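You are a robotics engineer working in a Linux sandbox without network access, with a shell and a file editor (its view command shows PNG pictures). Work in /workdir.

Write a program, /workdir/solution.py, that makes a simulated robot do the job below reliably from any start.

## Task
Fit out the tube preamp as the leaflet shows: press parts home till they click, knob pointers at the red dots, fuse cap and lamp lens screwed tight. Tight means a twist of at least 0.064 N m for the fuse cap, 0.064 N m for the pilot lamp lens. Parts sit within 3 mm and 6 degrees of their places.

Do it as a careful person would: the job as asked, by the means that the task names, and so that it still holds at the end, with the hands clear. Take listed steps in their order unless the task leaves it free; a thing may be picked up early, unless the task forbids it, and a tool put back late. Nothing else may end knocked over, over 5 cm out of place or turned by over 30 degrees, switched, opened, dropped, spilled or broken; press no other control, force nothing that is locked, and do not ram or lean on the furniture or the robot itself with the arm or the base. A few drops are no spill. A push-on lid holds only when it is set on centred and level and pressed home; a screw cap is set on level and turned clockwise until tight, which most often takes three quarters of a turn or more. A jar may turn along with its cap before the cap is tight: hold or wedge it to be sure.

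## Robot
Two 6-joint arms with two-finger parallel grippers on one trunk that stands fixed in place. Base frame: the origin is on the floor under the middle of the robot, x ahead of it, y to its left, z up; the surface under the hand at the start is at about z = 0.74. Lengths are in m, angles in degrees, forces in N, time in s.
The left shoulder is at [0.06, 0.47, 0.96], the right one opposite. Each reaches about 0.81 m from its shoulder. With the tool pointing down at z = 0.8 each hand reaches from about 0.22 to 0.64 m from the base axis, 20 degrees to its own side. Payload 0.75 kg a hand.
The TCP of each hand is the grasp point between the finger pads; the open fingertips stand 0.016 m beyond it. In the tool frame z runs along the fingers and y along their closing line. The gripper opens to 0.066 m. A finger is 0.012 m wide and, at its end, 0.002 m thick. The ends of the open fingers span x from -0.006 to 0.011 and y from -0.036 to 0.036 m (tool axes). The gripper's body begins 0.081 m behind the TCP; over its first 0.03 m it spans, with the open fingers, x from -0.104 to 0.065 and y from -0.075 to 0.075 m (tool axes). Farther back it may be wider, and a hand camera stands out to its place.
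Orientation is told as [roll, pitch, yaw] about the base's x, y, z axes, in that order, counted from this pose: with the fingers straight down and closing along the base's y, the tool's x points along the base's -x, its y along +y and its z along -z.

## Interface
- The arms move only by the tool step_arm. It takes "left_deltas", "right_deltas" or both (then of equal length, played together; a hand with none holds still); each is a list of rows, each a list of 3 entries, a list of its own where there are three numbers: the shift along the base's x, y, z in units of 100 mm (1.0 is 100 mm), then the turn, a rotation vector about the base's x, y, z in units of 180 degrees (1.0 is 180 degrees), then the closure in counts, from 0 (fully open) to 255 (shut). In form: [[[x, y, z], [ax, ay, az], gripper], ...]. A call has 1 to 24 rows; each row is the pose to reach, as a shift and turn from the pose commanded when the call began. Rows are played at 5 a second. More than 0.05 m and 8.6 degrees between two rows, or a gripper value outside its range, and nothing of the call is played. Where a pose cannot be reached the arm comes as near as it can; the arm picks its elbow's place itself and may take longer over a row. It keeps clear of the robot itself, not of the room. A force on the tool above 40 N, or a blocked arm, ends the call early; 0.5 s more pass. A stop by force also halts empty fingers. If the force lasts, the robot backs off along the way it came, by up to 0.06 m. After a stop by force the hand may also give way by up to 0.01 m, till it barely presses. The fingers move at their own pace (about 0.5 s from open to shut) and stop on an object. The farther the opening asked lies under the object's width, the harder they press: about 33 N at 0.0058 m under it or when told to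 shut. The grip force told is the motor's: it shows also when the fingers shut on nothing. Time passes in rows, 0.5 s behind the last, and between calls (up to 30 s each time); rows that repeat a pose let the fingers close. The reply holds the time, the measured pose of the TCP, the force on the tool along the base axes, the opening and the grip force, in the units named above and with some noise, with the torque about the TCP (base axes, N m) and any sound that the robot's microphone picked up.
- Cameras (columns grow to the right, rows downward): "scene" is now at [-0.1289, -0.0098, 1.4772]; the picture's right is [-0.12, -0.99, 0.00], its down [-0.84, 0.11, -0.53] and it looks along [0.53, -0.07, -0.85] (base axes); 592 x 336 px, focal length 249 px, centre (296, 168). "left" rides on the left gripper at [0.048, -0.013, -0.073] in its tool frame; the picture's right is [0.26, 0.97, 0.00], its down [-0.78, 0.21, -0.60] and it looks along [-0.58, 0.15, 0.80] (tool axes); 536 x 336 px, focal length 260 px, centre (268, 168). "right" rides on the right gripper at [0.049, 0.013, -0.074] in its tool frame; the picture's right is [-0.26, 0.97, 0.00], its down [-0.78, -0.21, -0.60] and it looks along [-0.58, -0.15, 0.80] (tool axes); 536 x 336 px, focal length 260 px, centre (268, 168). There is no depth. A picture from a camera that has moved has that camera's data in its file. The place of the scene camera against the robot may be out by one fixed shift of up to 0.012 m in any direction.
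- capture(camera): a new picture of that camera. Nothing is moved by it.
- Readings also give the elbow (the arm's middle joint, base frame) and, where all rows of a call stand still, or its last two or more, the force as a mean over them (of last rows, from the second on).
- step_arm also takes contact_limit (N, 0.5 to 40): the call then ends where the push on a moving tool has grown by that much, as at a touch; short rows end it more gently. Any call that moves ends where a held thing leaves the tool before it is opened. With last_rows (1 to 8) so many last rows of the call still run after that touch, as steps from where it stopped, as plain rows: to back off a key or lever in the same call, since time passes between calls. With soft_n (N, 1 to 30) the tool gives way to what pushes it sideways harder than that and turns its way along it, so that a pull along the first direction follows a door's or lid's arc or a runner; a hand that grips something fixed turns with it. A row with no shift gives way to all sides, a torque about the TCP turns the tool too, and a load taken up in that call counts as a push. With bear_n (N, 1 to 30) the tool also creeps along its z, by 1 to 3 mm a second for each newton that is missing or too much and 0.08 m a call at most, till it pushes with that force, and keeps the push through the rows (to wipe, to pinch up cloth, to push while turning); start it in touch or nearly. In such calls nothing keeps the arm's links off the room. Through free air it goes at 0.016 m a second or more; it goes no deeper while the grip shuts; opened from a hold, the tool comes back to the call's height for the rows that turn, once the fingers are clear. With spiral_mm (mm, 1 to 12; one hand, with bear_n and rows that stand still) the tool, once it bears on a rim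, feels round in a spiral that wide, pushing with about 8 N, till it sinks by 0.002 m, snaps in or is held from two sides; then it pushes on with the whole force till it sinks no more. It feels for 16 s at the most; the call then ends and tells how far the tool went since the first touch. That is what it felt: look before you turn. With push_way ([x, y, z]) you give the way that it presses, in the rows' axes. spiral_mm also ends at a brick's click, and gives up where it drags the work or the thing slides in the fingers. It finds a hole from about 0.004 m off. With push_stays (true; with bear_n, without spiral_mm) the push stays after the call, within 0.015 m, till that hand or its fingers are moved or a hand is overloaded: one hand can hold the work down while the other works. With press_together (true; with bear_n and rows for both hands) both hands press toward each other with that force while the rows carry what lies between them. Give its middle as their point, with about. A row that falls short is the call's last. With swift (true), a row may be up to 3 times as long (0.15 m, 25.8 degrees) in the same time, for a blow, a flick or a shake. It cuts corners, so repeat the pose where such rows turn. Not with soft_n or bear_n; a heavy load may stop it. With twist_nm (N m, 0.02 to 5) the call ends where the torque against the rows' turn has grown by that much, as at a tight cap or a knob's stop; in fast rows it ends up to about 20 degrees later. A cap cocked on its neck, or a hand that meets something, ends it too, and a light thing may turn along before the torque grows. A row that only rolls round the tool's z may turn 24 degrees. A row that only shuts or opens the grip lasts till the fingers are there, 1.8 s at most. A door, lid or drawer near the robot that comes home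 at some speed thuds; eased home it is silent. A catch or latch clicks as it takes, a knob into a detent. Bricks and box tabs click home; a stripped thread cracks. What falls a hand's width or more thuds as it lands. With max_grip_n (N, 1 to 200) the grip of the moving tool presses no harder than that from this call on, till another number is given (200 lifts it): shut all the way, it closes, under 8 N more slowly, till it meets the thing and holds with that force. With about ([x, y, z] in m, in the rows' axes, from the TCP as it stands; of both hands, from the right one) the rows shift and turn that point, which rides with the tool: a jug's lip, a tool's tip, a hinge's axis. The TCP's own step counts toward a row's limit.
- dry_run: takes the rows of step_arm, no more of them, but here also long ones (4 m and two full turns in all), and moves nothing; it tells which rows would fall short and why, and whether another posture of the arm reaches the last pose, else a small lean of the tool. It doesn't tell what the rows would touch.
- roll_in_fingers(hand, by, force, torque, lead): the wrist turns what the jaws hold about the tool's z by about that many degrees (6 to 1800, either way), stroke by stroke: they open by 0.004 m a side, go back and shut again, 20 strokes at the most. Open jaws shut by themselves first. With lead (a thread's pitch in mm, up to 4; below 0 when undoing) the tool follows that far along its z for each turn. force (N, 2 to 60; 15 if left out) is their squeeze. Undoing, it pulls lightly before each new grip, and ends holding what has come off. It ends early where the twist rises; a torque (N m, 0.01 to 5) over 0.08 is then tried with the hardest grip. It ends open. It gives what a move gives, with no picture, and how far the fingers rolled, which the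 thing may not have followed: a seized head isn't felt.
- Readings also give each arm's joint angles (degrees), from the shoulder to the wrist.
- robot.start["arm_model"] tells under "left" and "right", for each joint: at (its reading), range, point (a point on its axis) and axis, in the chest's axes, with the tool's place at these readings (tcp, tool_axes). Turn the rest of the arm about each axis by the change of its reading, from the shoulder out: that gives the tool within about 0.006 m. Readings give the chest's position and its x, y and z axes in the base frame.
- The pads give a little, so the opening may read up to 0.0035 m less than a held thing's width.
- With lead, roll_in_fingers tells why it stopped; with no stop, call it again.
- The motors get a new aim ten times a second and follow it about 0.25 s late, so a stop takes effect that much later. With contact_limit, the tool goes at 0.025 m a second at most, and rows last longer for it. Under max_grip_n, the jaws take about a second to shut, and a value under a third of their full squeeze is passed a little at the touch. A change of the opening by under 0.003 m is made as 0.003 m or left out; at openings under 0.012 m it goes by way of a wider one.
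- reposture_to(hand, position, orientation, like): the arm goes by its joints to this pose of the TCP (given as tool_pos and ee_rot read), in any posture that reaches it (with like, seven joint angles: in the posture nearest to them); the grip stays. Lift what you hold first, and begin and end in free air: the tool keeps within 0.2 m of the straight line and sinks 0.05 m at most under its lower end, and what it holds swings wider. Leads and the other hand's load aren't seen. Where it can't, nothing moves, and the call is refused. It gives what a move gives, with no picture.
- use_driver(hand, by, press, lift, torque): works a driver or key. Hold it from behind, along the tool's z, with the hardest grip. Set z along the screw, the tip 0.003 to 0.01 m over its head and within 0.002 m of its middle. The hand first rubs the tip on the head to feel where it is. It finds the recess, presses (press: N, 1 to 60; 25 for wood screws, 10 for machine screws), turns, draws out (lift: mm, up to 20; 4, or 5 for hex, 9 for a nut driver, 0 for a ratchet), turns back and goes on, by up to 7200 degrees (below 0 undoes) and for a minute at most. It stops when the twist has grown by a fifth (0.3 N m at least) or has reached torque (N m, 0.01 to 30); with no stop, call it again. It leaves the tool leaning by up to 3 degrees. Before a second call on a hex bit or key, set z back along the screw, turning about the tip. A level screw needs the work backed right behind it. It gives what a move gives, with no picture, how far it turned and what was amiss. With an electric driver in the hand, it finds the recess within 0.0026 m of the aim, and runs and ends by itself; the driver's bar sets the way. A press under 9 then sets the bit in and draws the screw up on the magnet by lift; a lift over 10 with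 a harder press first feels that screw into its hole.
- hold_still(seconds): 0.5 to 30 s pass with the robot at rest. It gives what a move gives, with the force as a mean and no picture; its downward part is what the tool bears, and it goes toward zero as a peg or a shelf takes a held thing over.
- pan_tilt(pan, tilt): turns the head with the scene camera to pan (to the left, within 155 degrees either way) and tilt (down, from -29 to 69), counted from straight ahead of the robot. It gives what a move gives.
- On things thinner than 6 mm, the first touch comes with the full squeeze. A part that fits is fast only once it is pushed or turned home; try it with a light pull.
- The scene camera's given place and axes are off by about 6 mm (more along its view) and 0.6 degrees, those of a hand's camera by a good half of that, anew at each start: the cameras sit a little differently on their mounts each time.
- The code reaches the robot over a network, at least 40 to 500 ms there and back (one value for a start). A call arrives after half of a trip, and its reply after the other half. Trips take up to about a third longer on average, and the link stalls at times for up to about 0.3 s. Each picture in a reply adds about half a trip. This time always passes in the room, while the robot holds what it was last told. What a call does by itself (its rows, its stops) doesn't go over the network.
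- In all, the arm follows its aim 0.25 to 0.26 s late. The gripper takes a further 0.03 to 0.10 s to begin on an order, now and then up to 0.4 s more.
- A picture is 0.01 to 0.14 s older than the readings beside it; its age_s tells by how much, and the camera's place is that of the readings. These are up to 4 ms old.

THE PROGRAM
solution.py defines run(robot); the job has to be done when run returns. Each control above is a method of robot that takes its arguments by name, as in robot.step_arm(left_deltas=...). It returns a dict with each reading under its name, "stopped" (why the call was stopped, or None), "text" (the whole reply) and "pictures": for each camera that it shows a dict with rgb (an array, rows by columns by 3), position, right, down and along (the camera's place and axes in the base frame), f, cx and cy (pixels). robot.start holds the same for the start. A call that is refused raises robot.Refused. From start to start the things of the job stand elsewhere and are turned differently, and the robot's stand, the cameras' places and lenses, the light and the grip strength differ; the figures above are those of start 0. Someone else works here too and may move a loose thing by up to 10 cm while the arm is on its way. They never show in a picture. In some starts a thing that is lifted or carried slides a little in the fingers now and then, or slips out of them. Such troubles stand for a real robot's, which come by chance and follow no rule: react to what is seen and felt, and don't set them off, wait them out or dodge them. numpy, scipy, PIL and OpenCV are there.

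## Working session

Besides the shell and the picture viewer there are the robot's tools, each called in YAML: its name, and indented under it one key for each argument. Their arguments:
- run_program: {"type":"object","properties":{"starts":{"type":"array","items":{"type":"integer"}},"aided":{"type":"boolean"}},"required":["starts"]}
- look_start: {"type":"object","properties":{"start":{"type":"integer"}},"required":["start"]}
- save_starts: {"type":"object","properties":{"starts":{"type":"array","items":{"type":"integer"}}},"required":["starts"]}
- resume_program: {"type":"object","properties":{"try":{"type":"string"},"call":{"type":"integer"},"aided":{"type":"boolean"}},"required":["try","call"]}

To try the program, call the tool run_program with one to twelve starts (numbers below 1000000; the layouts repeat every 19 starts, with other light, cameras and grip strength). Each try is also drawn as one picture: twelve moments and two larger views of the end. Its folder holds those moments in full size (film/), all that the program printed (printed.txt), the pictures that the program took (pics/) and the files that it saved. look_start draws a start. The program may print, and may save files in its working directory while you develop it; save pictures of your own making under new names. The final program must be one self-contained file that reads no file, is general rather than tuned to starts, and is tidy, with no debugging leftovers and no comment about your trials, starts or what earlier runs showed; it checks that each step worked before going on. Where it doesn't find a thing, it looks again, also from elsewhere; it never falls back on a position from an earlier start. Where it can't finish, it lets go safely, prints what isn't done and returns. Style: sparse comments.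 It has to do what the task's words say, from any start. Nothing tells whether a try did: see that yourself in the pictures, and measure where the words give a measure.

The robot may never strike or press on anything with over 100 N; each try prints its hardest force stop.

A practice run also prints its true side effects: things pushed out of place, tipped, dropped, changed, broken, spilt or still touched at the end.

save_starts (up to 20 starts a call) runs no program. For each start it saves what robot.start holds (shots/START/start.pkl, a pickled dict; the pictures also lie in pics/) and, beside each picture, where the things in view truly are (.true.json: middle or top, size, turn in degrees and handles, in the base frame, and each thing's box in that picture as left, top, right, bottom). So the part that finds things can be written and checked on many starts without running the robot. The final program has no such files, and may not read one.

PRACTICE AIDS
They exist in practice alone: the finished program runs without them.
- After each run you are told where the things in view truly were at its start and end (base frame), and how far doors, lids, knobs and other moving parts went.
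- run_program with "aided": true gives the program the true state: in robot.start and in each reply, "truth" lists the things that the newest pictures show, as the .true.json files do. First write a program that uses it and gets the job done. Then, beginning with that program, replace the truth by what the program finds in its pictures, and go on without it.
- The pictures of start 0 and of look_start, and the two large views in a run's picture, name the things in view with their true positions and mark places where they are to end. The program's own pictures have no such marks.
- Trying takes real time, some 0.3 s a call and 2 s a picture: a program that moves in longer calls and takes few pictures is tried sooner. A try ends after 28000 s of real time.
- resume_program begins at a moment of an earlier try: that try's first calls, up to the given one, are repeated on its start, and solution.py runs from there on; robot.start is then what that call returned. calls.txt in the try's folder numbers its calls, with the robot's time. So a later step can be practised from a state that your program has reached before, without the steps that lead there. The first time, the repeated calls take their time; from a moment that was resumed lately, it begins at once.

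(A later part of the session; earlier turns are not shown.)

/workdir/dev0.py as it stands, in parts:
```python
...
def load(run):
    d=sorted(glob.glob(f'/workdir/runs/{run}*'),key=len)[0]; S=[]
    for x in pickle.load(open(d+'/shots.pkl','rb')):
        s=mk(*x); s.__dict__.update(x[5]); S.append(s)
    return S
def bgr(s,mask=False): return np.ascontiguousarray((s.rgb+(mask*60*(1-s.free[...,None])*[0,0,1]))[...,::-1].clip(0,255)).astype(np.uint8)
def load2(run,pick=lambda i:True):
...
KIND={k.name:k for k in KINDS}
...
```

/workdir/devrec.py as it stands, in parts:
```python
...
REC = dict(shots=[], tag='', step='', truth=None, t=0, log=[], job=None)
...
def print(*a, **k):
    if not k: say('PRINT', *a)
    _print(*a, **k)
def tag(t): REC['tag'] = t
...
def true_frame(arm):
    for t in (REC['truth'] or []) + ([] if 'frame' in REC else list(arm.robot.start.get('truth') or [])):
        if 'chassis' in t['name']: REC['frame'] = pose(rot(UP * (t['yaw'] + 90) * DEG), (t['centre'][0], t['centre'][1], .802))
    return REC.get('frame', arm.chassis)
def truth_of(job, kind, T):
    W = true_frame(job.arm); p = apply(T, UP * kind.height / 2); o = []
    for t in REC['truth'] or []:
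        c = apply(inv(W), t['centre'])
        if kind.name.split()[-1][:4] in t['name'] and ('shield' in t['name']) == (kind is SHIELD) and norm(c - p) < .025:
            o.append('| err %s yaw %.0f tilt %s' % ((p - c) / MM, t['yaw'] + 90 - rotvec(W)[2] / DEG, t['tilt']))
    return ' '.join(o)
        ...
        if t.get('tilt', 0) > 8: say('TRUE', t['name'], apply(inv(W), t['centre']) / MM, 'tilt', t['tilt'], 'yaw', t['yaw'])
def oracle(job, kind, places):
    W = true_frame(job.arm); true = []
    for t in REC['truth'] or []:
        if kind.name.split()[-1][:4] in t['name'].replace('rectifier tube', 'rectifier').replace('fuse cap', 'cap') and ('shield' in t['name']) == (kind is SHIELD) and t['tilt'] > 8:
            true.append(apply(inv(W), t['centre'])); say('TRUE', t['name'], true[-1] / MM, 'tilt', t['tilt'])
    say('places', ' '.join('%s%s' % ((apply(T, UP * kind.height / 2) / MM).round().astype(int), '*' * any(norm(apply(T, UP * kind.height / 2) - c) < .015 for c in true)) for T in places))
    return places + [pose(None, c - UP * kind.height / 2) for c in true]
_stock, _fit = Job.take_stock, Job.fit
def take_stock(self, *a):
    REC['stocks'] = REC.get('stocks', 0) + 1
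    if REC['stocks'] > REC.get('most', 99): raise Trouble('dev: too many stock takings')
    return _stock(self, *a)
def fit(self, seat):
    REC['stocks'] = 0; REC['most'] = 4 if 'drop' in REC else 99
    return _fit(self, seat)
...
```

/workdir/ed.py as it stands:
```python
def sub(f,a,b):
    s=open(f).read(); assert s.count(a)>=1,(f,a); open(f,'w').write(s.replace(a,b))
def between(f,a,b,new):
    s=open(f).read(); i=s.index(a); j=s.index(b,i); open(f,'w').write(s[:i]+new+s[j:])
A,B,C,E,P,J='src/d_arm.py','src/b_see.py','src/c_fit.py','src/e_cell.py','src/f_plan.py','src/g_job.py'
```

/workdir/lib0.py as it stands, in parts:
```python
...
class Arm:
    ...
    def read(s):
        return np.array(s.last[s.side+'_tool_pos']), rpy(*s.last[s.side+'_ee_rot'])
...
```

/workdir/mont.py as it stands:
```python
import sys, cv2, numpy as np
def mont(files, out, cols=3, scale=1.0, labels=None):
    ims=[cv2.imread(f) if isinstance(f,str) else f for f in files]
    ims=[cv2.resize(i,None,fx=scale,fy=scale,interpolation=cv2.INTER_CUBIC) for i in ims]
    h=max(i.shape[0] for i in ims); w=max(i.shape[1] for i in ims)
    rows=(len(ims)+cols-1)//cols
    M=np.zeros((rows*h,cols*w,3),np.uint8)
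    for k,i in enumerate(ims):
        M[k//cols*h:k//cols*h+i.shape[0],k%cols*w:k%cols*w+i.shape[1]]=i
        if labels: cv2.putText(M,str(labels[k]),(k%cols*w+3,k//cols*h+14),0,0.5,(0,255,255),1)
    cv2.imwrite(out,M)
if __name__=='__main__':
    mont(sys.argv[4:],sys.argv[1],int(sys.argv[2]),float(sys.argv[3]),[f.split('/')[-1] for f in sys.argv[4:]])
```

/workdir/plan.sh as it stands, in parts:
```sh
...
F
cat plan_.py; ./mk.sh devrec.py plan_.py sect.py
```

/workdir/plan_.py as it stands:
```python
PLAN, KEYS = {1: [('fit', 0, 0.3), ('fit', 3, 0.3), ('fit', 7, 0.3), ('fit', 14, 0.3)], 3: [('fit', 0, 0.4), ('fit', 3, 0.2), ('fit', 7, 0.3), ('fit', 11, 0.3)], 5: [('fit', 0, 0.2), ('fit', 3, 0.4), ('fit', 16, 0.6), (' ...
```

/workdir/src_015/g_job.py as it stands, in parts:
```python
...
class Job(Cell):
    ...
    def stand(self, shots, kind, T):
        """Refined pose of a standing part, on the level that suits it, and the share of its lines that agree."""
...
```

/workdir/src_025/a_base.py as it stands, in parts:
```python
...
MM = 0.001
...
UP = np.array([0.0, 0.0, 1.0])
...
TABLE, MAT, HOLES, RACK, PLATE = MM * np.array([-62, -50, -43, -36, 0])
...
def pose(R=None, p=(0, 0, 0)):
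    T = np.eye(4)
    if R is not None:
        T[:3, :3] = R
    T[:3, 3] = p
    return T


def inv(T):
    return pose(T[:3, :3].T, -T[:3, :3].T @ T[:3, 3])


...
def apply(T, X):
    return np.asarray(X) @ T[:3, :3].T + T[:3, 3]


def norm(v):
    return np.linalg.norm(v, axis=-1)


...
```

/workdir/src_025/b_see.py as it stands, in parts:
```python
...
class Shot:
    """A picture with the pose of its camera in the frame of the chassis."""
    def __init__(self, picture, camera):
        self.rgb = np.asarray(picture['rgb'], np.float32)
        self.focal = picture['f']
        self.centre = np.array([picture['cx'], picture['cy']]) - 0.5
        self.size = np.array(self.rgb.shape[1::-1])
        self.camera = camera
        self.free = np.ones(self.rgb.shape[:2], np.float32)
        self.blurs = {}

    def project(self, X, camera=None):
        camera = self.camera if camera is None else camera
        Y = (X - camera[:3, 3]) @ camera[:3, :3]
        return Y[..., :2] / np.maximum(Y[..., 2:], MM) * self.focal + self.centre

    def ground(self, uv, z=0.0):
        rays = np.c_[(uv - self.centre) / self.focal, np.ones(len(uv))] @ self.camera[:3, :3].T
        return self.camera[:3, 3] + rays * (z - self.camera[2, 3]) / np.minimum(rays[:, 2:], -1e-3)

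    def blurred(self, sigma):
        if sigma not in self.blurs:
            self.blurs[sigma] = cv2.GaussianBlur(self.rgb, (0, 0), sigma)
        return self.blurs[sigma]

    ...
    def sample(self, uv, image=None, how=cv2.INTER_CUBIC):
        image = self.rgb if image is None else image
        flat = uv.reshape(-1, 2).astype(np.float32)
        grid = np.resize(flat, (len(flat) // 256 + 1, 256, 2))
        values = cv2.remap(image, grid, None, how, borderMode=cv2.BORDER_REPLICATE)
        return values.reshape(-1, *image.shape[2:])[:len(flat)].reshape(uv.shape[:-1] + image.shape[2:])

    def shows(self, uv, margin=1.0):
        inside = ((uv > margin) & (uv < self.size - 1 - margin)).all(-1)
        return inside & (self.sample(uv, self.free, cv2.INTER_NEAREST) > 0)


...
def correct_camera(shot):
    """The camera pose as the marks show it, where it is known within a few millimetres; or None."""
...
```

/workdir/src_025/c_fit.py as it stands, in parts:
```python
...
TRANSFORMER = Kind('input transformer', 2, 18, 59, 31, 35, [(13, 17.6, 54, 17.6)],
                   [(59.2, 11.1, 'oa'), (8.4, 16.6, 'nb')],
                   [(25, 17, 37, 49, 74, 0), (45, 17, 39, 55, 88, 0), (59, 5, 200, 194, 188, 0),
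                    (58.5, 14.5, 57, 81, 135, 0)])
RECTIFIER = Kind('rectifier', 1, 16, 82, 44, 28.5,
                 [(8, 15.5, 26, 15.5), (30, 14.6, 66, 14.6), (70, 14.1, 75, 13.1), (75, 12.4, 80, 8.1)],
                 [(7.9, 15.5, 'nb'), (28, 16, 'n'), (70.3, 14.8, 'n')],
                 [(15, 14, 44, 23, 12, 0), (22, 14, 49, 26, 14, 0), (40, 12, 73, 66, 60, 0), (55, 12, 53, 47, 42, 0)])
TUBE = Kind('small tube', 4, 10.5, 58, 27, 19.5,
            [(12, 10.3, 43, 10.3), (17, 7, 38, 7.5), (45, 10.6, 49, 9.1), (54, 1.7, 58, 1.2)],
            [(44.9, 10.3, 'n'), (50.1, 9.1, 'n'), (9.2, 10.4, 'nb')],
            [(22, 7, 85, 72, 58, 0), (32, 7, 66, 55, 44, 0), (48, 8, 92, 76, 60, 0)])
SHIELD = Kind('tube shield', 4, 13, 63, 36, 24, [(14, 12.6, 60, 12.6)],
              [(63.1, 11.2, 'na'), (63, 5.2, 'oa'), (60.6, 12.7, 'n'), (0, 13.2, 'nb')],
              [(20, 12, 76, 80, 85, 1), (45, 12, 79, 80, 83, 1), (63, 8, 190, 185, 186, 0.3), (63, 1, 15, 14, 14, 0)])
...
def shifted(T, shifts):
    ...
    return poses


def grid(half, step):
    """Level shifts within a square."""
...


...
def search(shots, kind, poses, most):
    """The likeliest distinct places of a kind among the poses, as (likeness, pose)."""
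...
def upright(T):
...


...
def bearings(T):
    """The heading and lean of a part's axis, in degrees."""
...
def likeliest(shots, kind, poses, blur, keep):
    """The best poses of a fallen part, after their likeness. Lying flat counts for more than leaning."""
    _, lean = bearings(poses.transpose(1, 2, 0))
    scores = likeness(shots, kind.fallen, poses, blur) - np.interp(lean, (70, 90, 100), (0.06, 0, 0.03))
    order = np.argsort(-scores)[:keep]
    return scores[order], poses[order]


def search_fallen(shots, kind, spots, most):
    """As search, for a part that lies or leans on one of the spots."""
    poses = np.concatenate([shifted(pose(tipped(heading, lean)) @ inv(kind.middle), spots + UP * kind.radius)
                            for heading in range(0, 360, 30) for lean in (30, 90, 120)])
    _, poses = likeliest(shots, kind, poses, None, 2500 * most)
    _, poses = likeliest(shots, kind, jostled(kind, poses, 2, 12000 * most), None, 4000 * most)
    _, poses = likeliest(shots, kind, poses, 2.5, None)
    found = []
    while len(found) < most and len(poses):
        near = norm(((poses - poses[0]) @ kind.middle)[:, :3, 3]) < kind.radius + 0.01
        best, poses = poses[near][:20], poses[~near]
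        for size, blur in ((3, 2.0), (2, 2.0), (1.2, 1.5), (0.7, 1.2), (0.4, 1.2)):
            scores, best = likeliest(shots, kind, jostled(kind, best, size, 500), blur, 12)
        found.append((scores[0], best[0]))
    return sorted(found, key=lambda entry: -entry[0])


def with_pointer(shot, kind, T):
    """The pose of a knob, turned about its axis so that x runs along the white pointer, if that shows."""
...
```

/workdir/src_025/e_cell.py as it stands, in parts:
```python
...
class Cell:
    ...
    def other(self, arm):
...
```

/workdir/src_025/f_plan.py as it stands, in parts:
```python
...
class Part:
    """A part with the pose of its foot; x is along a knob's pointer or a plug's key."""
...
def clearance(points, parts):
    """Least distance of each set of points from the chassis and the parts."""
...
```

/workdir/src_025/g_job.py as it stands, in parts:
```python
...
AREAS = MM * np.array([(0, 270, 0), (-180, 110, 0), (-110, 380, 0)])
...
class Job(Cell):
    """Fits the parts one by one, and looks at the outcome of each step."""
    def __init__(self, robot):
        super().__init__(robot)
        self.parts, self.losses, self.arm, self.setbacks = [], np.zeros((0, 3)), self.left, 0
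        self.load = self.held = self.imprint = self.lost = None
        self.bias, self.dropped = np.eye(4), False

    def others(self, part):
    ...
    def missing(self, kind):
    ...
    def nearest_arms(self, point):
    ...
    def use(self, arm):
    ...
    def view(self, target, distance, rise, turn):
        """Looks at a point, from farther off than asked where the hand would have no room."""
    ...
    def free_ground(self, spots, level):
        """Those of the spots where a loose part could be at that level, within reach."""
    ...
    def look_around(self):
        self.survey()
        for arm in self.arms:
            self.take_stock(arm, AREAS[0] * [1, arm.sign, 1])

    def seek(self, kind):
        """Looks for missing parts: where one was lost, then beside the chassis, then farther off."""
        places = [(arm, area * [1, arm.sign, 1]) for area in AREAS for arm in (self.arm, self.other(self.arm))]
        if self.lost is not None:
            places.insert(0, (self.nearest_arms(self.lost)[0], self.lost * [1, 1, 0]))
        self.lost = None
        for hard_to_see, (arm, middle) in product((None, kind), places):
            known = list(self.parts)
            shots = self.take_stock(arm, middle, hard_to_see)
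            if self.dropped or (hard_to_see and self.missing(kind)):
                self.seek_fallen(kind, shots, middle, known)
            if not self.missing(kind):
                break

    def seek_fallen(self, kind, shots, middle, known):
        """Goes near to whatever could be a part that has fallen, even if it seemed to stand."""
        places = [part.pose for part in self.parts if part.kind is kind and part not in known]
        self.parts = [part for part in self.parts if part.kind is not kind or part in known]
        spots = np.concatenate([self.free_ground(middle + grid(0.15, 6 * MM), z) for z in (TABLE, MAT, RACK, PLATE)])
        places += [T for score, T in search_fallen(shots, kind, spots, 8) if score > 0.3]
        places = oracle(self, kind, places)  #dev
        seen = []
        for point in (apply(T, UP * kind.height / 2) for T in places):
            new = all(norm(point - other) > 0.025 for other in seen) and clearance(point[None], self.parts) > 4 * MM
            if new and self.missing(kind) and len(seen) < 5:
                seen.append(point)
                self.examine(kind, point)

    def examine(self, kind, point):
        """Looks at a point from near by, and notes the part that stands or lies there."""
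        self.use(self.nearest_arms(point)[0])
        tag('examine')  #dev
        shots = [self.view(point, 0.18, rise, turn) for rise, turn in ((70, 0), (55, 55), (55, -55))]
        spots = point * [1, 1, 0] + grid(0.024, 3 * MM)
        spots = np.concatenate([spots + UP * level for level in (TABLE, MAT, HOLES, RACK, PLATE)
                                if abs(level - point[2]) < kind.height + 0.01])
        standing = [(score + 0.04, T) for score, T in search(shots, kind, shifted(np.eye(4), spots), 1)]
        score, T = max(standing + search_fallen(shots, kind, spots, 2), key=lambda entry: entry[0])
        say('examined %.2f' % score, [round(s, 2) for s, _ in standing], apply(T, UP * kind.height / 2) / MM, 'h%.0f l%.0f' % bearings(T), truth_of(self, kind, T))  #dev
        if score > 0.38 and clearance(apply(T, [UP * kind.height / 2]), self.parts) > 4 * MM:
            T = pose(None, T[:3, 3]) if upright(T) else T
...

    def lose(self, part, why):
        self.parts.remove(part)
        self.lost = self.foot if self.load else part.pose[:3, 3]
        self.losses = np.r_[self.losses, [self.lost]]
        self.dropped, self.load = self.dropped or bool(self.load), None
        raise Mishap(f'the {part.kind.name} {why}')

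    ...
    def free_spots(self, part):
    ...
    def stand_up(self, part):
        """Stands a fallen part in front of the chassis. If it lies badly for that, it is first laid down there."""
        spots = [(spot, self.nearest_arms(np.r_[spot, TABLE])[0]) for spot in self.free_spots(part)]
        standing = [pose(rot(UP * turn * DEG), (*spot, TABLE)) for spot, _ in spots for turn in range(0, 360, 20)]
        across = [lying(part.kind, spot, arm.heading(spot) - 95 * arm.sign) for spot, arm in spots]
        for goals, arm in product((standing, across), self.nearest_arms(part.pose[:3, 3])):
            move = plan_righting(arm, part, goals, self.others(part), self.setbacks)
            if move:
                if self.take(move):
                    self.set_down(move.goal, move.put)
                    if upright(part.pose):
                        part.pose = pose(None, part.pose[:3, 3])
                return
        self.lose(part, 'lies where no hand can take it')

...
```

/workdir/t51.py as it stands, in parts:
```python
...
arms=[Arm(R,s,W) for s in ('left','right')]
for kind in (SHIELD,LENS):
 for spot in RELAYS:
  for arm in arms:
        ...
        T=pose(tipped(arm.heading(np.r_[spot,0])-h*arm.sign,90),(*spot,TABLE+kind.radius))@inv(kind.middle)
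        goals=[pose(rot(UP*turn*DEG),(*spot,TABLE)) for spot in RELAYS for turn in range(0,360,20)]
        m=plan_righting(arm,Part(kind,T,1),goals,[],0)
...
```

```bash
cd /workdir && python3 - <<'F'
from ed import *
sub(B,'''        self.free = np.ones(self.rgb.shape[:2], np.float32)
        self.blurs = {}
''','''        self.free, self.fresh = np.ones((2, *self.rgb.shape[:2]), np.float32)
        self.blurs = {}
''')
sub(B,'''    def shows(self, uv''','''    def compare(self, earlier):
        """Notes how far each pixel has changed since a picture that was taken from the same place."""
        pixels = np.indices(self.size).T
        uv = earlier.project(self.ground(pixels.reshape(-1, 2), MAT)).reshape(pixels.shape)
        now, then = np.log(self.blurred(1.0) + 15), np.log(earlier.sample(uv, earlier.blurred(1.0)).clip(0) + 15)
        now -= np.median(now - then, (0, 1))
        near = np.ones((5, 5), np.uint8)
        change = np.maximum(now - cv2.dilate(then, near), cv2.erode(then, near) - now).max(2)
        self.fresh = np.float32(np.clip((change - 0.05) / 0.15, 0, 1))

    def shows(self, uv''')
F
cat > t53.py <<'F'
from dev0 import *
def pairs(run):
    S=load2(run,lambda i:i['tag']=='stock' or i['step']=='')
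    for s in S:
        c=correct_camera(s) if s.tag=='stock' else None
        if c is not None: s.camera=c
    S=[s for s in S if s.tag=='stock']; first=S[:8]; out=[]
    for k in range(8,len(S)-3):
        for f in (0,4):
            if all(norm((S[k+i].model-first[f+i].model)[:3,3])<.012 for i in range(4)): out.append((S[k:k+4],first[f:f+4]))
    return out
if __name__=='__main__':
  ims=[];lab=[]
  for n,pick in ((3,0),(7,0),(1,-2),(5,2)):
    Ps=pairs(f'025_start{n}'); print(n,[(p[0][0].t,p[0][0].step,p[0][0].side) for p in Ps])
    new,old=Ps[pick]
    for a,b in zip(new[:3],old):
        a.compare(b); im=bgr(a).astype(float); im[...,2]=np.maximum(im[...,2],255*a.fresh); im[...,:2]*=1-.6*a.fresh[...,None]; ims.append(np.uint8(im)); lab.append(f'{n} {a.t}')
  mont(ims,'v/a.png',3,1,lab)
F
python3 t53.py
```

```text
3 [(331.8, 'tube V4', 'left'), (427.2, 'tube V4', 'right')]
7 [(235.9, 'recti RECTIF', 'left'), (326.2, 'recti RECTIF', 'right')]
1 [(185.8, 'trans INPUT2', 'left'), (244.7, 'trans INPUT2', 'left'), (301.6, 'trans INPUT2', 'left')]
5 [(211.0, 'trans INPUT2', 'left'), (285.7, 'trans INPUT2', 'left'), (360.9, 'trans INPUT2', 'left'), (575.1, 'tube V4', 'left'), (690.0, 'tube V4', 'right')]
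```

View /workdir/v/a.png

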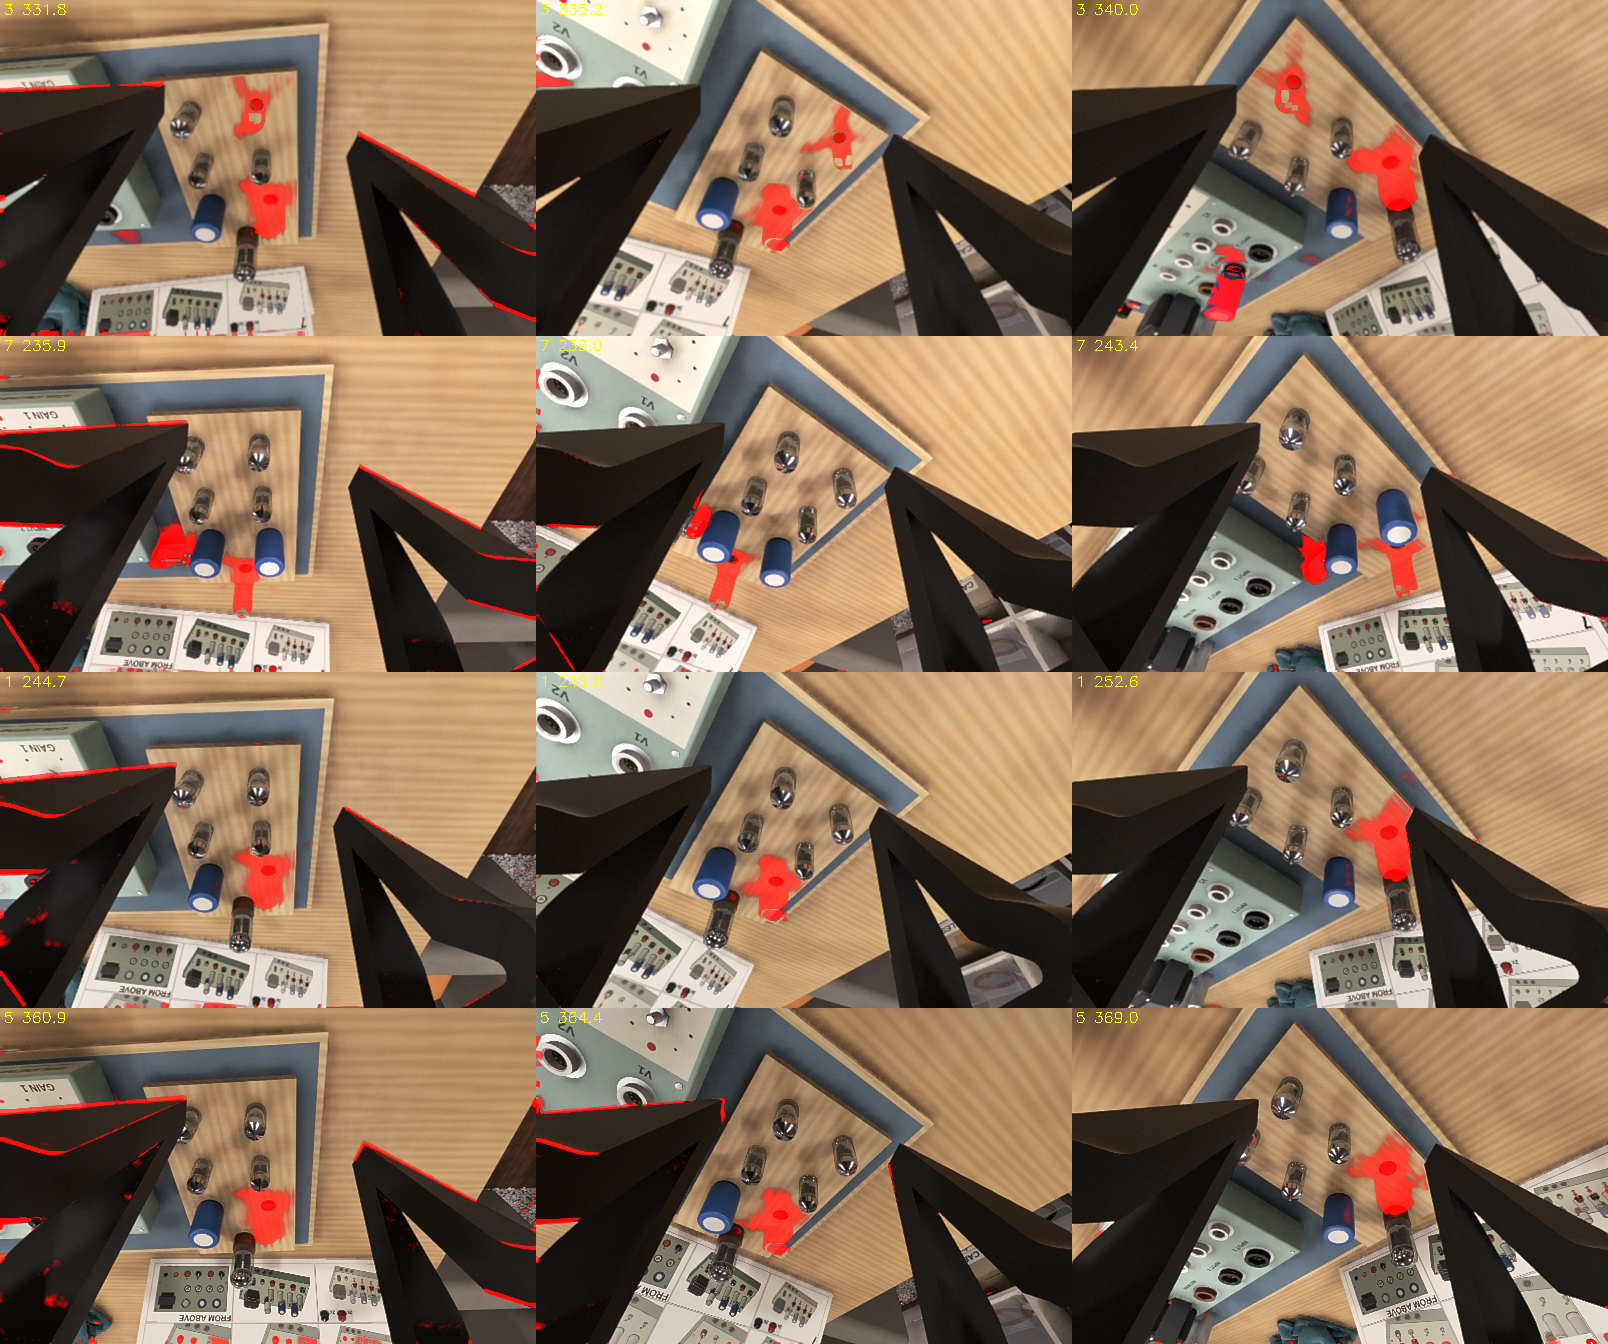

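```bash
cd /workdir && python3 - <<'F'
import pickle,numpy as np
np.set_printoptions(precision=0,suppress=True,linewidth=200)
for n,a,b in ((13,244,290),(3,760,800),(3,1100,1135)):
    L=pickle.load(open(f'runs/025_start{n}/log.pkl','rb')); print(n)
    for e in L:
        if a<e['t']<b: print(' ',e['t'],e['tag'],len(e['aims']),np.degrees(e['aims'][-1]),np.degrees(e['q']),e['tool'][:3,3]*1000,e['F'])
F
```

```text
13
  247.6 trans INPUT2:pre 19 [ 78.  52.  65. -46.  85. 121.] [ 78.  53.  65. -46.  85. 121.] [-236.  -30.   13.] [-3. 13.  4.]
  250.5 trans INPUT2:at 5 [ 72.  47.  72. -49.  79. 120.] [ 72.  50.  72. -48.  79. 120.] [-189.   -1.   13.] [  5. -18.  -8.]
  253.1 trans INPUT2:at 8 [ 73.  55.  71. -50.  75. 125.] [ 73.  56.  71. -50.  75. 124.] [-190.    0.  -38.] [-5. 13.  6.]
  255.7 trans INPUT2:shut 1 [ 73.  55.  71. -50.  75. 125.] [ 73.  56.  71. -50.  75. 124.] [-189.   -2.  -38.] [-2.  1.  4.]
  259.2 trans INPUT2:lift 6 [ 73.  51.  72. -50.  76. 123.] [ 73.  54.  72. -49.  76. 123.] [-190.   -3.  -20.] [  6. -18. -11.]
  269.0 trans INPUT2:high 40 [ 74.  54.  63. -46.  60. -84.] [ 74.  52.  64. -45.  62. -86.] [-192. -100.   15.] [-2.  3.  6.]
  270.8 trans INPUT2:high 4 [ 74.  48.  63. -44.  63. -87.] [ 74.  50.  63. -44.  63. -87.] [-192. -103.   35.] [ 4. -8. -9.]
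  284.1 trans INPUT2:high 48 [ 42.  61.  48.  22. 103.  34.] [ 42.  61.  49.  22. 103.  35.] [-177.   50.   -5.] [-13.  12.   4.]
  287.9 trans INPUT2:down 8 [ 43.  63.  49.  22. 102.  34.] [ 43.  62.  49.  22. 102.  37.] [-175.   44.  -10.] [ 1. -2. 20.]
3
  762.9 shiel V4:down 14 [ 50.  30.  83.   4.  65. -99.] [ 50.  32.  84.   4.  65. -99.] [-183.   45.   48.] [ 0. -2. -7.]
  765.8 shiel V4:pre 10 [ 74.  45.  79. -43.  76. -54.] [ 71.  44.  80. -37.  75. -59.] [-223.   27.    8.] [-3. 12.  4.]
  768.0 shiel V4:pre 7 [ 71.  38.  79. -36.  79. -62.] [ 71.  40.  79. -37.  79. -62.] [-222.   22.   53.] [ 1. -0. -7.]
  777.0 shiel V4:pre 30 [ 73.  44.  80. -43.  76. 125.] [ 73.  45.  81. -43.  76. 125.] [-227.   21.    7.] [-1.  5.  3.]
  779.1 shiel V4:at 4 [ 69.  40.  85. -45.  72. 124.] [ 69.  42.  85. -45.  72. 124.] [-196.   44.    9.] [  5. -15.  -8.]
  781.5 shiel V4:at 8 [ 69.  48.  84. -47.  67. 128.] [ 69.  48.  84. -47.  67. 128.] [-195.   45.  -41.] [-3.  4.  4.]
  783.6 shiel V4:shut 1 [ 69.  48.  84. -47.  67. 128.] [ 69.  48.  85. -47.  67. 128.] [-194.   45.  -42.] [-2.  3.  4.]
  786.5 shiel V4:lift 6 [ 69.  44.  85. -46.  69. 127.] [ 69.  46.  85. -46.  68. 127.] [-194.   45.  -22.] [ 3. -9. -8.]
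  795.3 shiel V4:high 35 [ 72.  59.  56. -45.  89. -56.] [ 71.  60.  56. -44.  90. -56.] [-190.   -6.   -3.] [-6. 16.  5.]
  798.6 shiel V4:down 8 [ 72.  62.  56. -45.  88. -55.] [ 72.  61.  56. -45.  88. -55.] [-190.   -6.  -17.] [-2.  2. 11.]
3
  1100.2 fuse FUSE:down 8 [  45.   36.   86.   21.   58. -115.] [  45.   37.   87.   21.   58. -116.] [-184. -148.    5.] [-1. -1. -8.]
  1104.2 fuse FUSE:pre 18 [ 75.  45.  81. -43.  70. -53.] [ 73.  42.  82. -38.  71. -59.] [-224. -126.   19.] [ -4. -14.   3.]
  1106.4 fuse FUSE:pre 7 [ 73.  36.  80. -37.  76. -62.] [ 73.  38.  80. -38.  75. -62.] [-222. -122.   64.] [ 1.  0. -8.]
  1115.7 fuse FUSE:pre 30 [ 74.  44.  83. -44.  70. 126.] [ 74.  44.  83. -43.  70. 126.] [-225. -120.    1.] [ 0. -1.  4.]
  1117.7 fuse FUSE:at 4 [ 70.  41.  86. -46.  66. 125.] [ 71.  43.  85. -45.  67. 125.] [-198. -137.    1.] [ 5. 16. -7.]
  1120.0 fuse FUSE:at 7 [ 70.  48.  85. -47.  63. 129.] [ 70.  48.  85. -47.  63. 129.] [-197. -139.  -42.] [-3. -5.  4.]
  1122.0 fuse FUSE:shut 1 [ 70.  48.  85. -47.  63. 129.] [ 70.  48.  85. -47.  63. 129.] [-197. -140.  -43.] [-1. -5.  6.]
  1124.6 fuse FUSE:lift 6 [ 70.  43.  86. -46.  64. 128.] [ 70.  45.  86. -46.  64. 128.] [-198. -140.  -22.] [ 6. 13. -9.]
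  1133.1 fuse FUSE:high 34 [ 74.  58.  61. -46.  81. -55.] [ 74.  58.  62. -46.  81. -55.] [-198.  -91.  -13.] [ -5. -16.   6.]
```

```bash
cd /workdir && python3 - <<'F'
from ed import *
sub(J,"self.bias, self.dropped = np.eye(4), False","self.bias, self.dropped = np.eye(4), False\n        self.first_shots, self.compared = {}, {}")
sub(J,'''            self.take_stock(arm, AREAS[0] * [1, arm.sign, 1])
''','''            self.first_shots[arm] = self.take_stock(arm, AREAS[0] * [1, arm.sign, 1])
''')
between(J,'''    def seek(self, kind):''','''    def lose(''','''    def seek(self, kind):
        """Looks for missing parts: where one was lost, beside the chassis, and farther off."""
        arms = [self.arm, self.other(self.arm)] if self.lost is None else self.nearest_arms(self.lost)
        places = [(arm, area * [1, arm.sign, 1], area[1] == AREAS[0, 1]) for area in AREAS for arm in arms]
        if self.lost is not None:
            places.insert(2 * self.dropped, (arms[0], self.lost * [1, 1, 0], False))
        self.lost = None
        for hard_to_see, (arm, middle, as_at_first) in product((None, kind), places):
            known = list(self.parts)
            shots = self.take_stock(arm, middle, hard_to_see)
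            if as_at_first:
                self.compared[arm] = list(map(Shot.compare, shots, self.first_shots[arm]))
            if self.dropped or (hard_to_see and self.missing(kind)):
                self.seek_fallen(kind, shots, middle, known)
            if not self.missing(kind):
                break

    def changed(self, points):
        """Which of the points are not known to look as they did at the start."""
        votes = np.zeros(len(points))
        for shot in sum(self.compared.values(), []):
            uv = shot.project(points)
            votes += shot.shows(uv) * (shot.sample(uv, shot.fresh, cv2.INTER_NEAREST) - 0.5)
        return votes >= 0

    def seek_fallen(self, kind, shots, middle, known):
        """Goes near to whatever could be a part that has fallen, even if it seemed to stand."""
        places = [part.pose for part in self.parts if part.kind is kind and part not in known]
        self.parts = [part for part in self.parts if part.kind is not kind or part in known]
        spots = np.concatenate([self.free_ground(middle + grid(0.21, 6 * MM), z) for z in (TABLE, MAT, RACK, PLATE)])
        fallen = search_fallen(shots, kind, spots[self.changed(spots + UP * kind.radius)], 6)
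        places += [T for score, T in fallen if score > 0.25 and self.changed((T @ kind.middle)[None, :3, 3])]
        places = oracle(self, kind, places, fallen)  #dev
        seen = []
        for point in (apply(T, UP * kind.height / 2) for T in places):
            if self.missing(kind) and all(norm(point - other) > 0.025 for other in seen):
                seen.append(point)
                self.examine(kind, point)

    def examine(self, kind, point):
        """Looks at a point from near by, and notes the part that stands or lies there."""
        self.use(self.nearest_arms(point)[0])
        tag('examine')  #dev
        shots = [self.view(point, 0.18, rise, turn) for rise, turn in ((70, 0), (55, 55), (55, -55))]
        spots = np.concatenate([self.free_ground(point * [1, 1, 0] + grid(0.021, 3 * MM), level)
                                for level in (TABLE, MAT, HOLES, RACK, PLATE)])
        spots = spots[np.abs(spots[:, 2] - point[2]) < kind.height]
        standing = search(shots, kind, shifted(np.eye(4), spots), 1) if len(spots) else []
        fits = [(score + 0.04, T) for score, T in standing] + search_fallen(shots, kind, spots, 2)
        for score, T in sorted(fits, key=lambda fit: -fit[0]):
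            middle = apply(T, [UP * kind.height / 2])
            say('examined %.2f' % score, middle[0] / MM, 'h%.0f l%.0f' % bearings(T), truth_of(self, kind, T))  #dev
            if score > 0.33 and clearance(middle, self.parts) > 4 * MM:
                T = pose(None, T[:3, 3]) if upright(T) else T
                return self.parts.append(Part(kind, with_pointer(shots[0], kind, T), score))

''')
sub(B,'''        """Notes how far each pixel has changed since a picture that was taken from the same place."""''','''        """Notes how far each pixel has changed since a picture from the same place, and gives the shot."""''')
sub(B,'''        self.fresh = np.float32(np.clip((change - 0.05) / 0.15, 0, 1))
''','''        self.fresh = np.float32(np.clip((change - 0.05) / 0.15, 0, 1))
        return self
''')
sub(B,'''        self.free, self.fresh = np.ones((2, *self.rgb.shape[:2]), np.float32)
        self.blurs = {}''','''        self.free = np.ones(self.rgb.shape[:2], np.float32)
        self.blurs, self.fresh = {}, None''')
sub(C,'''    """As search, for a part that lies or leans on one of the spots."""
''','''    """As search, for a part that lies or leans on one of the spots."""
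    if not len(spots):
        return []
''')
sub(C,"(70, 90, 100), (0.06, 0, 0.03))","(70, 90, 100), (0.04, 0, 0.025))")
sub(J,"spots = [(spot, self.nearest_arms(np.r_[spot, TABLE])[0]) for spot in self.free_spots(part)]","spots = [(spot + [0.02, 0], self.nearest_arms(np.r_[spot, TABLE])[0]) for spot in self.free_spots(part)]")
s=open('devrec.py').read(); i=s.index('def oracle'); j=s.index('_stock, _fit')
open('devrec.py','w').write(s[:i]+'''def oracle(job, kind, places, fallen):
    W = true_frame(job.arm); true = []
    for t in REC['truth'] or []:
        if kind.name.split()[-1][:4] in t['name'].replace('rectifier tube', 'rectifier').replace('fuse cap', 'cap') and ('shield' in t['name']) == (kind is SHIELD) and t['tilt'] > 8:
            true.append(apply(inv(W), t['centre'])); say('TRUE', t['name'], true[-1] / MM, 'tilt', t['tilt'])
    say('places', ' '.join('%s%s' % ((apply(T, UP * kind.height / 2) / MM).round().astype(int), '*' * any(norm(apply(T, UP * kind.height / 2) - c) < .015 for c in true)) for T in places), np.array([100 * s for s, _ in fallen]).round())
    return places
'''+s[j:])
F
sed -i 's/for spot in RELAYS:/for spot in RELAYS+[.02,0]:/; s/for spot in RELAYS for/for spot in RELAYS+[.02,0] for/; s/(SHIELD,LENS)/(TRANSFORMER,)/' t51.py; python3 t51.py
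cat > t54.py <<'F'
from t53 import *
import types,time,dev0
def say(*a): print('   ',*a)
for n,kind,pick in ((7,RECTIFIER,(0,1)),(3,TUBE,(0,1)),(5,TUBE,(3,4)),(1,TRANSFORMER,(0,))):
    Ps=pairs(f'025_start{n}'); J=Job.__new__(Job); J.compared={}
    for k in pick:
        t=time.time(); new,old=Ps[k]; W=new[0].chassis
        J.arms=[types.SimpleNamespace(distance=lambda p,y=y: norm(apply(W,p)-[.06,y,.96])) for y in (.47,-.47)]
        J.parts=[Part(KIND[a],T,.6) for a,T,_,_ in new[0].parts]
        J.compared[k]=list(map(Shot.compare,new,old)); middle=AREAS[0]*[1,1 if new[0].side=='left' else -1,1]
        spots = np.concatenate([J.free_ground(middle + grid(0.21, 6 * MM), z) for z in (TABLE, MAT, RACK, PLATE)])
        ok=J.changed(spots+UP*kind.radius)
        F=search_fallen(new,kind,spots[ok],6)
        print(n,kind.name,new[0].side,ok.sum(),len(ok),' '.join('%.2f %s l%.0f %d;'%(s,((T@kind.middle)[:3,3]/MM).round(),bearings(T)[1],J.changed((T@kind.middle)[None,:3,3])[0]) for s,T in F),'%.0fs'%(time.time()-t))
F
python3 t54.py
```

```text
input transformer -0.05 left  50:- 60:- 70:- 80:- 90:42/48u 100:42/48u 110:42/48u 120:42/48u 130:- 140:- 3.0s
input transformer -0.05 right  50:- 60:- 70:- 80:- 90:42/48u 100:42/48u 110:42/48u 120:42/48u 130:- 140:- 3.0s
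input transformer 0.0 left  50:- 60:- 70:42/48u 80:42/48u 90:42/48u 100:42/48u 110:42/48u 120:- 130:- 140:- 3.1s
input transformer 0.0 right  50:- 60:- 70:- 80:- 90:- 100:- 110:42/48u 120:42/48u 130:42/48u 140:- 2.8s
input transformer -0.1 left  50:- 60:- 70:- 80:- 90:- 100:- 110:42/48u 120:42/48u 130:42/48u 140:- 3.0s
input transformer -0.1 right  50:- 60:- 70:42/48u 80:42/48u 90:42/48u 100:42/48u 110:42/48u 120:- 130:- 140:- 3.0s
input transformer 0.05 left  50:42/48u 60:42/48u 70:42/48u 80:42/48u 90:42/48u 100:42/48u 110:- 120:- 130:- 140:- 3.3s
input transformer 0.05 right  50:- 60:- 70:- 80:- 90:- 100:- 110:- 120:- 130:42/48u 140:42/48u 2.8s
input transformer -0.15 left  50:- 60:- 70:- 80:- 90:- 100:- 110:- 120:42/48u 130:42/48u 140:42/48u 3.2s
input transformer -0.15 right  50:42/48u 60:42/48u 70:42/48o 80:42/48u 90:42/48u 100:42/48u 110:42/48u 120:- 130:- 140:- 3.8s
7 rectifier left 2334 13023 0.32 [-22. 114.  21.] l117 1; 0.32 [-25. 160.  14.] l94 1; 0.29 [122. 148. -35.] l57 1; 0.27 [145. 161. -45.] l118 0; 0.26 [149. 133. -40.] l91 1; 0.24 [122. 125. -51.] l92 1; 10s
7 rectifier right 2102 12027 0.37 [ -66. -116.   14.] l136 0; 0.35 [ -85. -149.   21.] l91 0; 0.34 [ -45. -142.    9.] l127 0; 0.30 [ -65. -104.   11.] l130 1; 0.23 [-101. -184.  -25.] l87 1; 0.16 [-159. -175.  -19.] l90 0; 11s
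3 small tube left 2282 13122 0.42 [50. 67. 14.] l62 0; 0.39 [ 91. 305. -35.] l31 1; 0.33 [ 98. 305. -45.] l149 1; 0.25 [175.  80. -56.] l90 1; 0.24 [131. 108. -22.] l90 1; 0.23 [159.  96. -42.] l90 1; 12s
3 small tube right 2001 11880 0.43 [104. -70. -27.] l123 1; 0.40 [112. -53. -41.] l50 0; 0.36 [ -65. -125.    8.] l129 0; 0.30 [117. -76. -41.] l119 1; 0.29 [ 110. -102.  -40.] l110 1; 0.28 [-102. -181.  -23.] l112 1; 13s
5 small tube left 2431 13138 0.40 [ 92. 304. -40.] l31 1; 0.39 [ -7. 143.   9.] l86 0; 0.35 [-69. 128.   2.] l90 1; 0.35 [-12.  61.  10.] l84 1; 0.34 [ 23. 180. -57.] l134 1; 0.26 [-51.  99.  23.] l90 1; 12s
5 small tube right 2080 11901 0.31 [ -75. -133.   17.] l90 0; 0.29 [ -73. -111.    2.] l88 1; 0.27 [ -98. -179.  -54.] l104 1; 0.25 [ -40. -136.   14.] l91 1; 0.20 [-192. -247.  -28.] l88 1; 0.18 [-163. -281.  -30.] l90 1; 11s
1 input transformer left 2107 13080 0.35 [-90. 136.  20.] l88 1; 0.32 [-15.  63.  27.] l79 1; 0.30 [-53. 109.  17.] l90 1; 0.28 [-20. 139.  19.] l34 1; 0.27 [-129.  100.  -19.] l80 1; 0.25 [-98. 111.  19.] l88 1; 8s
```

```bash
cd /workdir && cmp solution.py src_022/final.txt && echo same && wc -l solution.py && ls && ls src src_022 && cat final.sh plan.sh mk.sh
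```

```text
same
1629 solution.py
D.pkl
Q.pkl
S5.pkl
SH.pkl
T.pkl
X.pkl
X2.pkl
air.py
air2.py
c1.py
c2.py
cache20.py
cal.pkl
cp.py
design.py
dev0.py
devrec.py
drops.pkl
e1.py
ed.py
exp1.py
exp2.py
exp3.py
exp4.py
exp5.py
exp6.py
f1.py
f2.py
f3.py
f4.py
fake.py
fg.py
fg2.py
fg3.py
final.sh
ikfit.py
im1.py
im2.py
kin.py
lg.py
lg.sh
lg2.py
lib0.py
loc.pkl
m1.py
m2.py
m3.py
m4.py
m5.py
mk.sh
mkseq.py
mont.py
pics
plan.sh
plan_.py
plot.py
runs
sect.py
sf.py
sf2.py
sh1.py
sh2.py
shots
solution.py
src
src_014
src_015
src_019
src_020
src_021
src_022
src_024
src_025
st.py
start0
t.py
t10.py
t11.py
t12.py
t13.py
t14.py
t15.py
t16.py
t17.py
t18.py
t2.py
t20.py
t21.py
t22.py
t23.py
t24.py
t25.py
t26.py
t27.py
t28.py
t29.py
t3.py
t30.py
t31.py
t32.py
t33.py
t34.py
t35.py
t36.py
t4.py
t40.py
t41.py
t42.py
t43.py
t44.py
t45.py
t46.py
t47.py
t48.py
t49.py
t5.py
t50.py
t51.py
t52.py
t53.py
t54.py
t6.py
t7.py
t8.py
t9.py
tf.py
tints.pkl
trk.pkl
v
vis0.py
src:
a_base.py
b_see.py
c_fit.py
d_arm.py
e_cell.py
f_plan.py
g_job.py
z_run.py

src_022:
a_base.py
b_see.py
c_fit.py
d_arm.py
e_cell.py
f_plan.py
final.txt
g_job.py
z_run.py
#!/bin/bash
cd /workdir; cat src/[a-z]_*.py | grep -v '#dev$' > solution.py; python3 -c "import ast;ast.parse(open('solution.py').read())"; wc -l solution.py
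grep -nE "\b(say|tag|step|describe|truth_of)\(|REC\b|truth|#dev" solution.py
#!/bin/bash
cd /workdir; python3 - "$1" > plan_.py <<'F'
import pickle,sys
P=eval(sys.argv[1]); K={}
for n in P:
    s=pickle.load(open(f'shots/{n}/start.pkl','rb')); K[n]=round(s['left_tool_pos'][0]*1e4+s['right_tool_pos'][1]*1e4)
print('PLAN, KEYS =',P,',',K)
F
cat plan_.py; ./mk.sh devrec.py plan_.py sect.py
#!/bin/bash
cd /workdir; cat src/[a-y]_*.py "$@" > solution.py; python3 -c "import ast;ast.parse(open('solution.py').read())"; wc -l solution.py
```

```bash
cd /workdir && ls runs | tail -12; for r in runs/02[2-7]*; do echo $r; ls $r | head -20 | tr '\n' ' '; echo; done; wc -l src/*.py src_022/*.py
```

```text
024_start47
024_start5
024_start7
024_start9
025_start1
025_start13
025_start3
025_start5
025_start7
025_start9
026_start1
027_start1
runs/022_start41
calls.txt film film.png pics printed.txt solution.py 
runs/022_start43
calls.txt film film.png pics printed.txt solution.py 
runs/022_start44
calls.txt film film.png pics printed.txt solution.py 
runs/022_start45
calls.txt film film.png pics printed.txt solution.py 
runs/022_start47
calls.txt film film.png pics printed.txt solution.py 
runs/022_start48
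calls.txt film film.png pics printed.txt solution.py 
runs/022_start49
calls.txt film film.png pics printed.txt solution.py 
runs/022_start50
calls.txt film film.png pics printed.txt solution.py 
runs/022_start53
calls.txt film film.png pics printed.txt solution.py 
runs/022_start56
calls.txt film film.png pics printed.txt solution.py 
runs/022_start57
calls.txt film film.png pics printed.txt solution.py 
runs/022_start58
calls.txt film film.png pics printed.txt solution.py 
runs/024_start1
calls.txt extra.pkl film film.png log.pkl log.txt meta.pkl pics printed.txt solution.py 
runs/024_start11
calls.txt extra.pkl film film.png log.pkl log.txt meta.pkl pics printed.txt solution.py 
runs/024_start13
calls.txt extra.pkl film film.png log.pkl log.txt meta.pkl pics printed.txt solution.py 
runs/024_start3
calls.txt extra.pkl film film.png log.pkl log.txt meta.pkl pics printed.txt solution.py 
runs/024_start47
calls.txt extra.pkl film film.png log.pkl log.txt meta.pkl pics printed.txt solution.py 
runs/024_start5
calls.txt extra.pkl film film.png log.pkl log.txt meta.pkl pics printed.txt solution.py 
runs/024_start7
calls.txt extra.pkl film film.png log.pkl log.txt meta.pkl pics printed.txt solution.py 
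runs/024_start9
calls.txt extra.pkl film film.png log.pkl log.txt meta.pkl pics printed.txt solution.py 
runs/025_start1
calls.txt extra.pkl film film.png log.pkl log.txt meta.pkl pics printed.txt solution.py 
runs/025_start13
calls.txt extra.pkl film film.png log.pkl log.txt meta.pkl pics printed.txt solution.py 
runs/025_start3
calls.txt extra.pkl film film.png log.pkl log.txt meta.pkl pics printed.txt solution.py 
runs/025_start5
calls.txt extra.pkl film film.png log.pkl log.txt meta.pkl pics printed.txt solution.py 
runs/025_start7
calls.txt extra.pkl film film.png log.pkl log.txt meta.pkl pics printed.txt solution.py 
runs/025_start9
calls.txt extra.pkl film film.png log.pkl log.txt meta.pkl pics printed.txt solution.py 
runs/026_start1
calls.txt film film.png pics printed.txt solution.py 
runs/027_start1
calls.txt film film.png pics printed.txt solution.py 
   146 src/a_base.py
   198 src/b_see.py
   349 src/c_fit.py
   325 src/d_arm.py
    62 src/e_cell.py
   160 src/f_plan.py
   594 src/g_job.py
    19 src/z_run.py
   145 src_022/a_base.py
   187 src_022/b_see.py
   283 src_022/c_fit.py
   325 src_022/d_arm.py
    62 src_022/e_cell.py
   128 src_022/f_plan.py
   517 src_022/g_job.py
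    19 src_022/z_run.py
  3519 total
```

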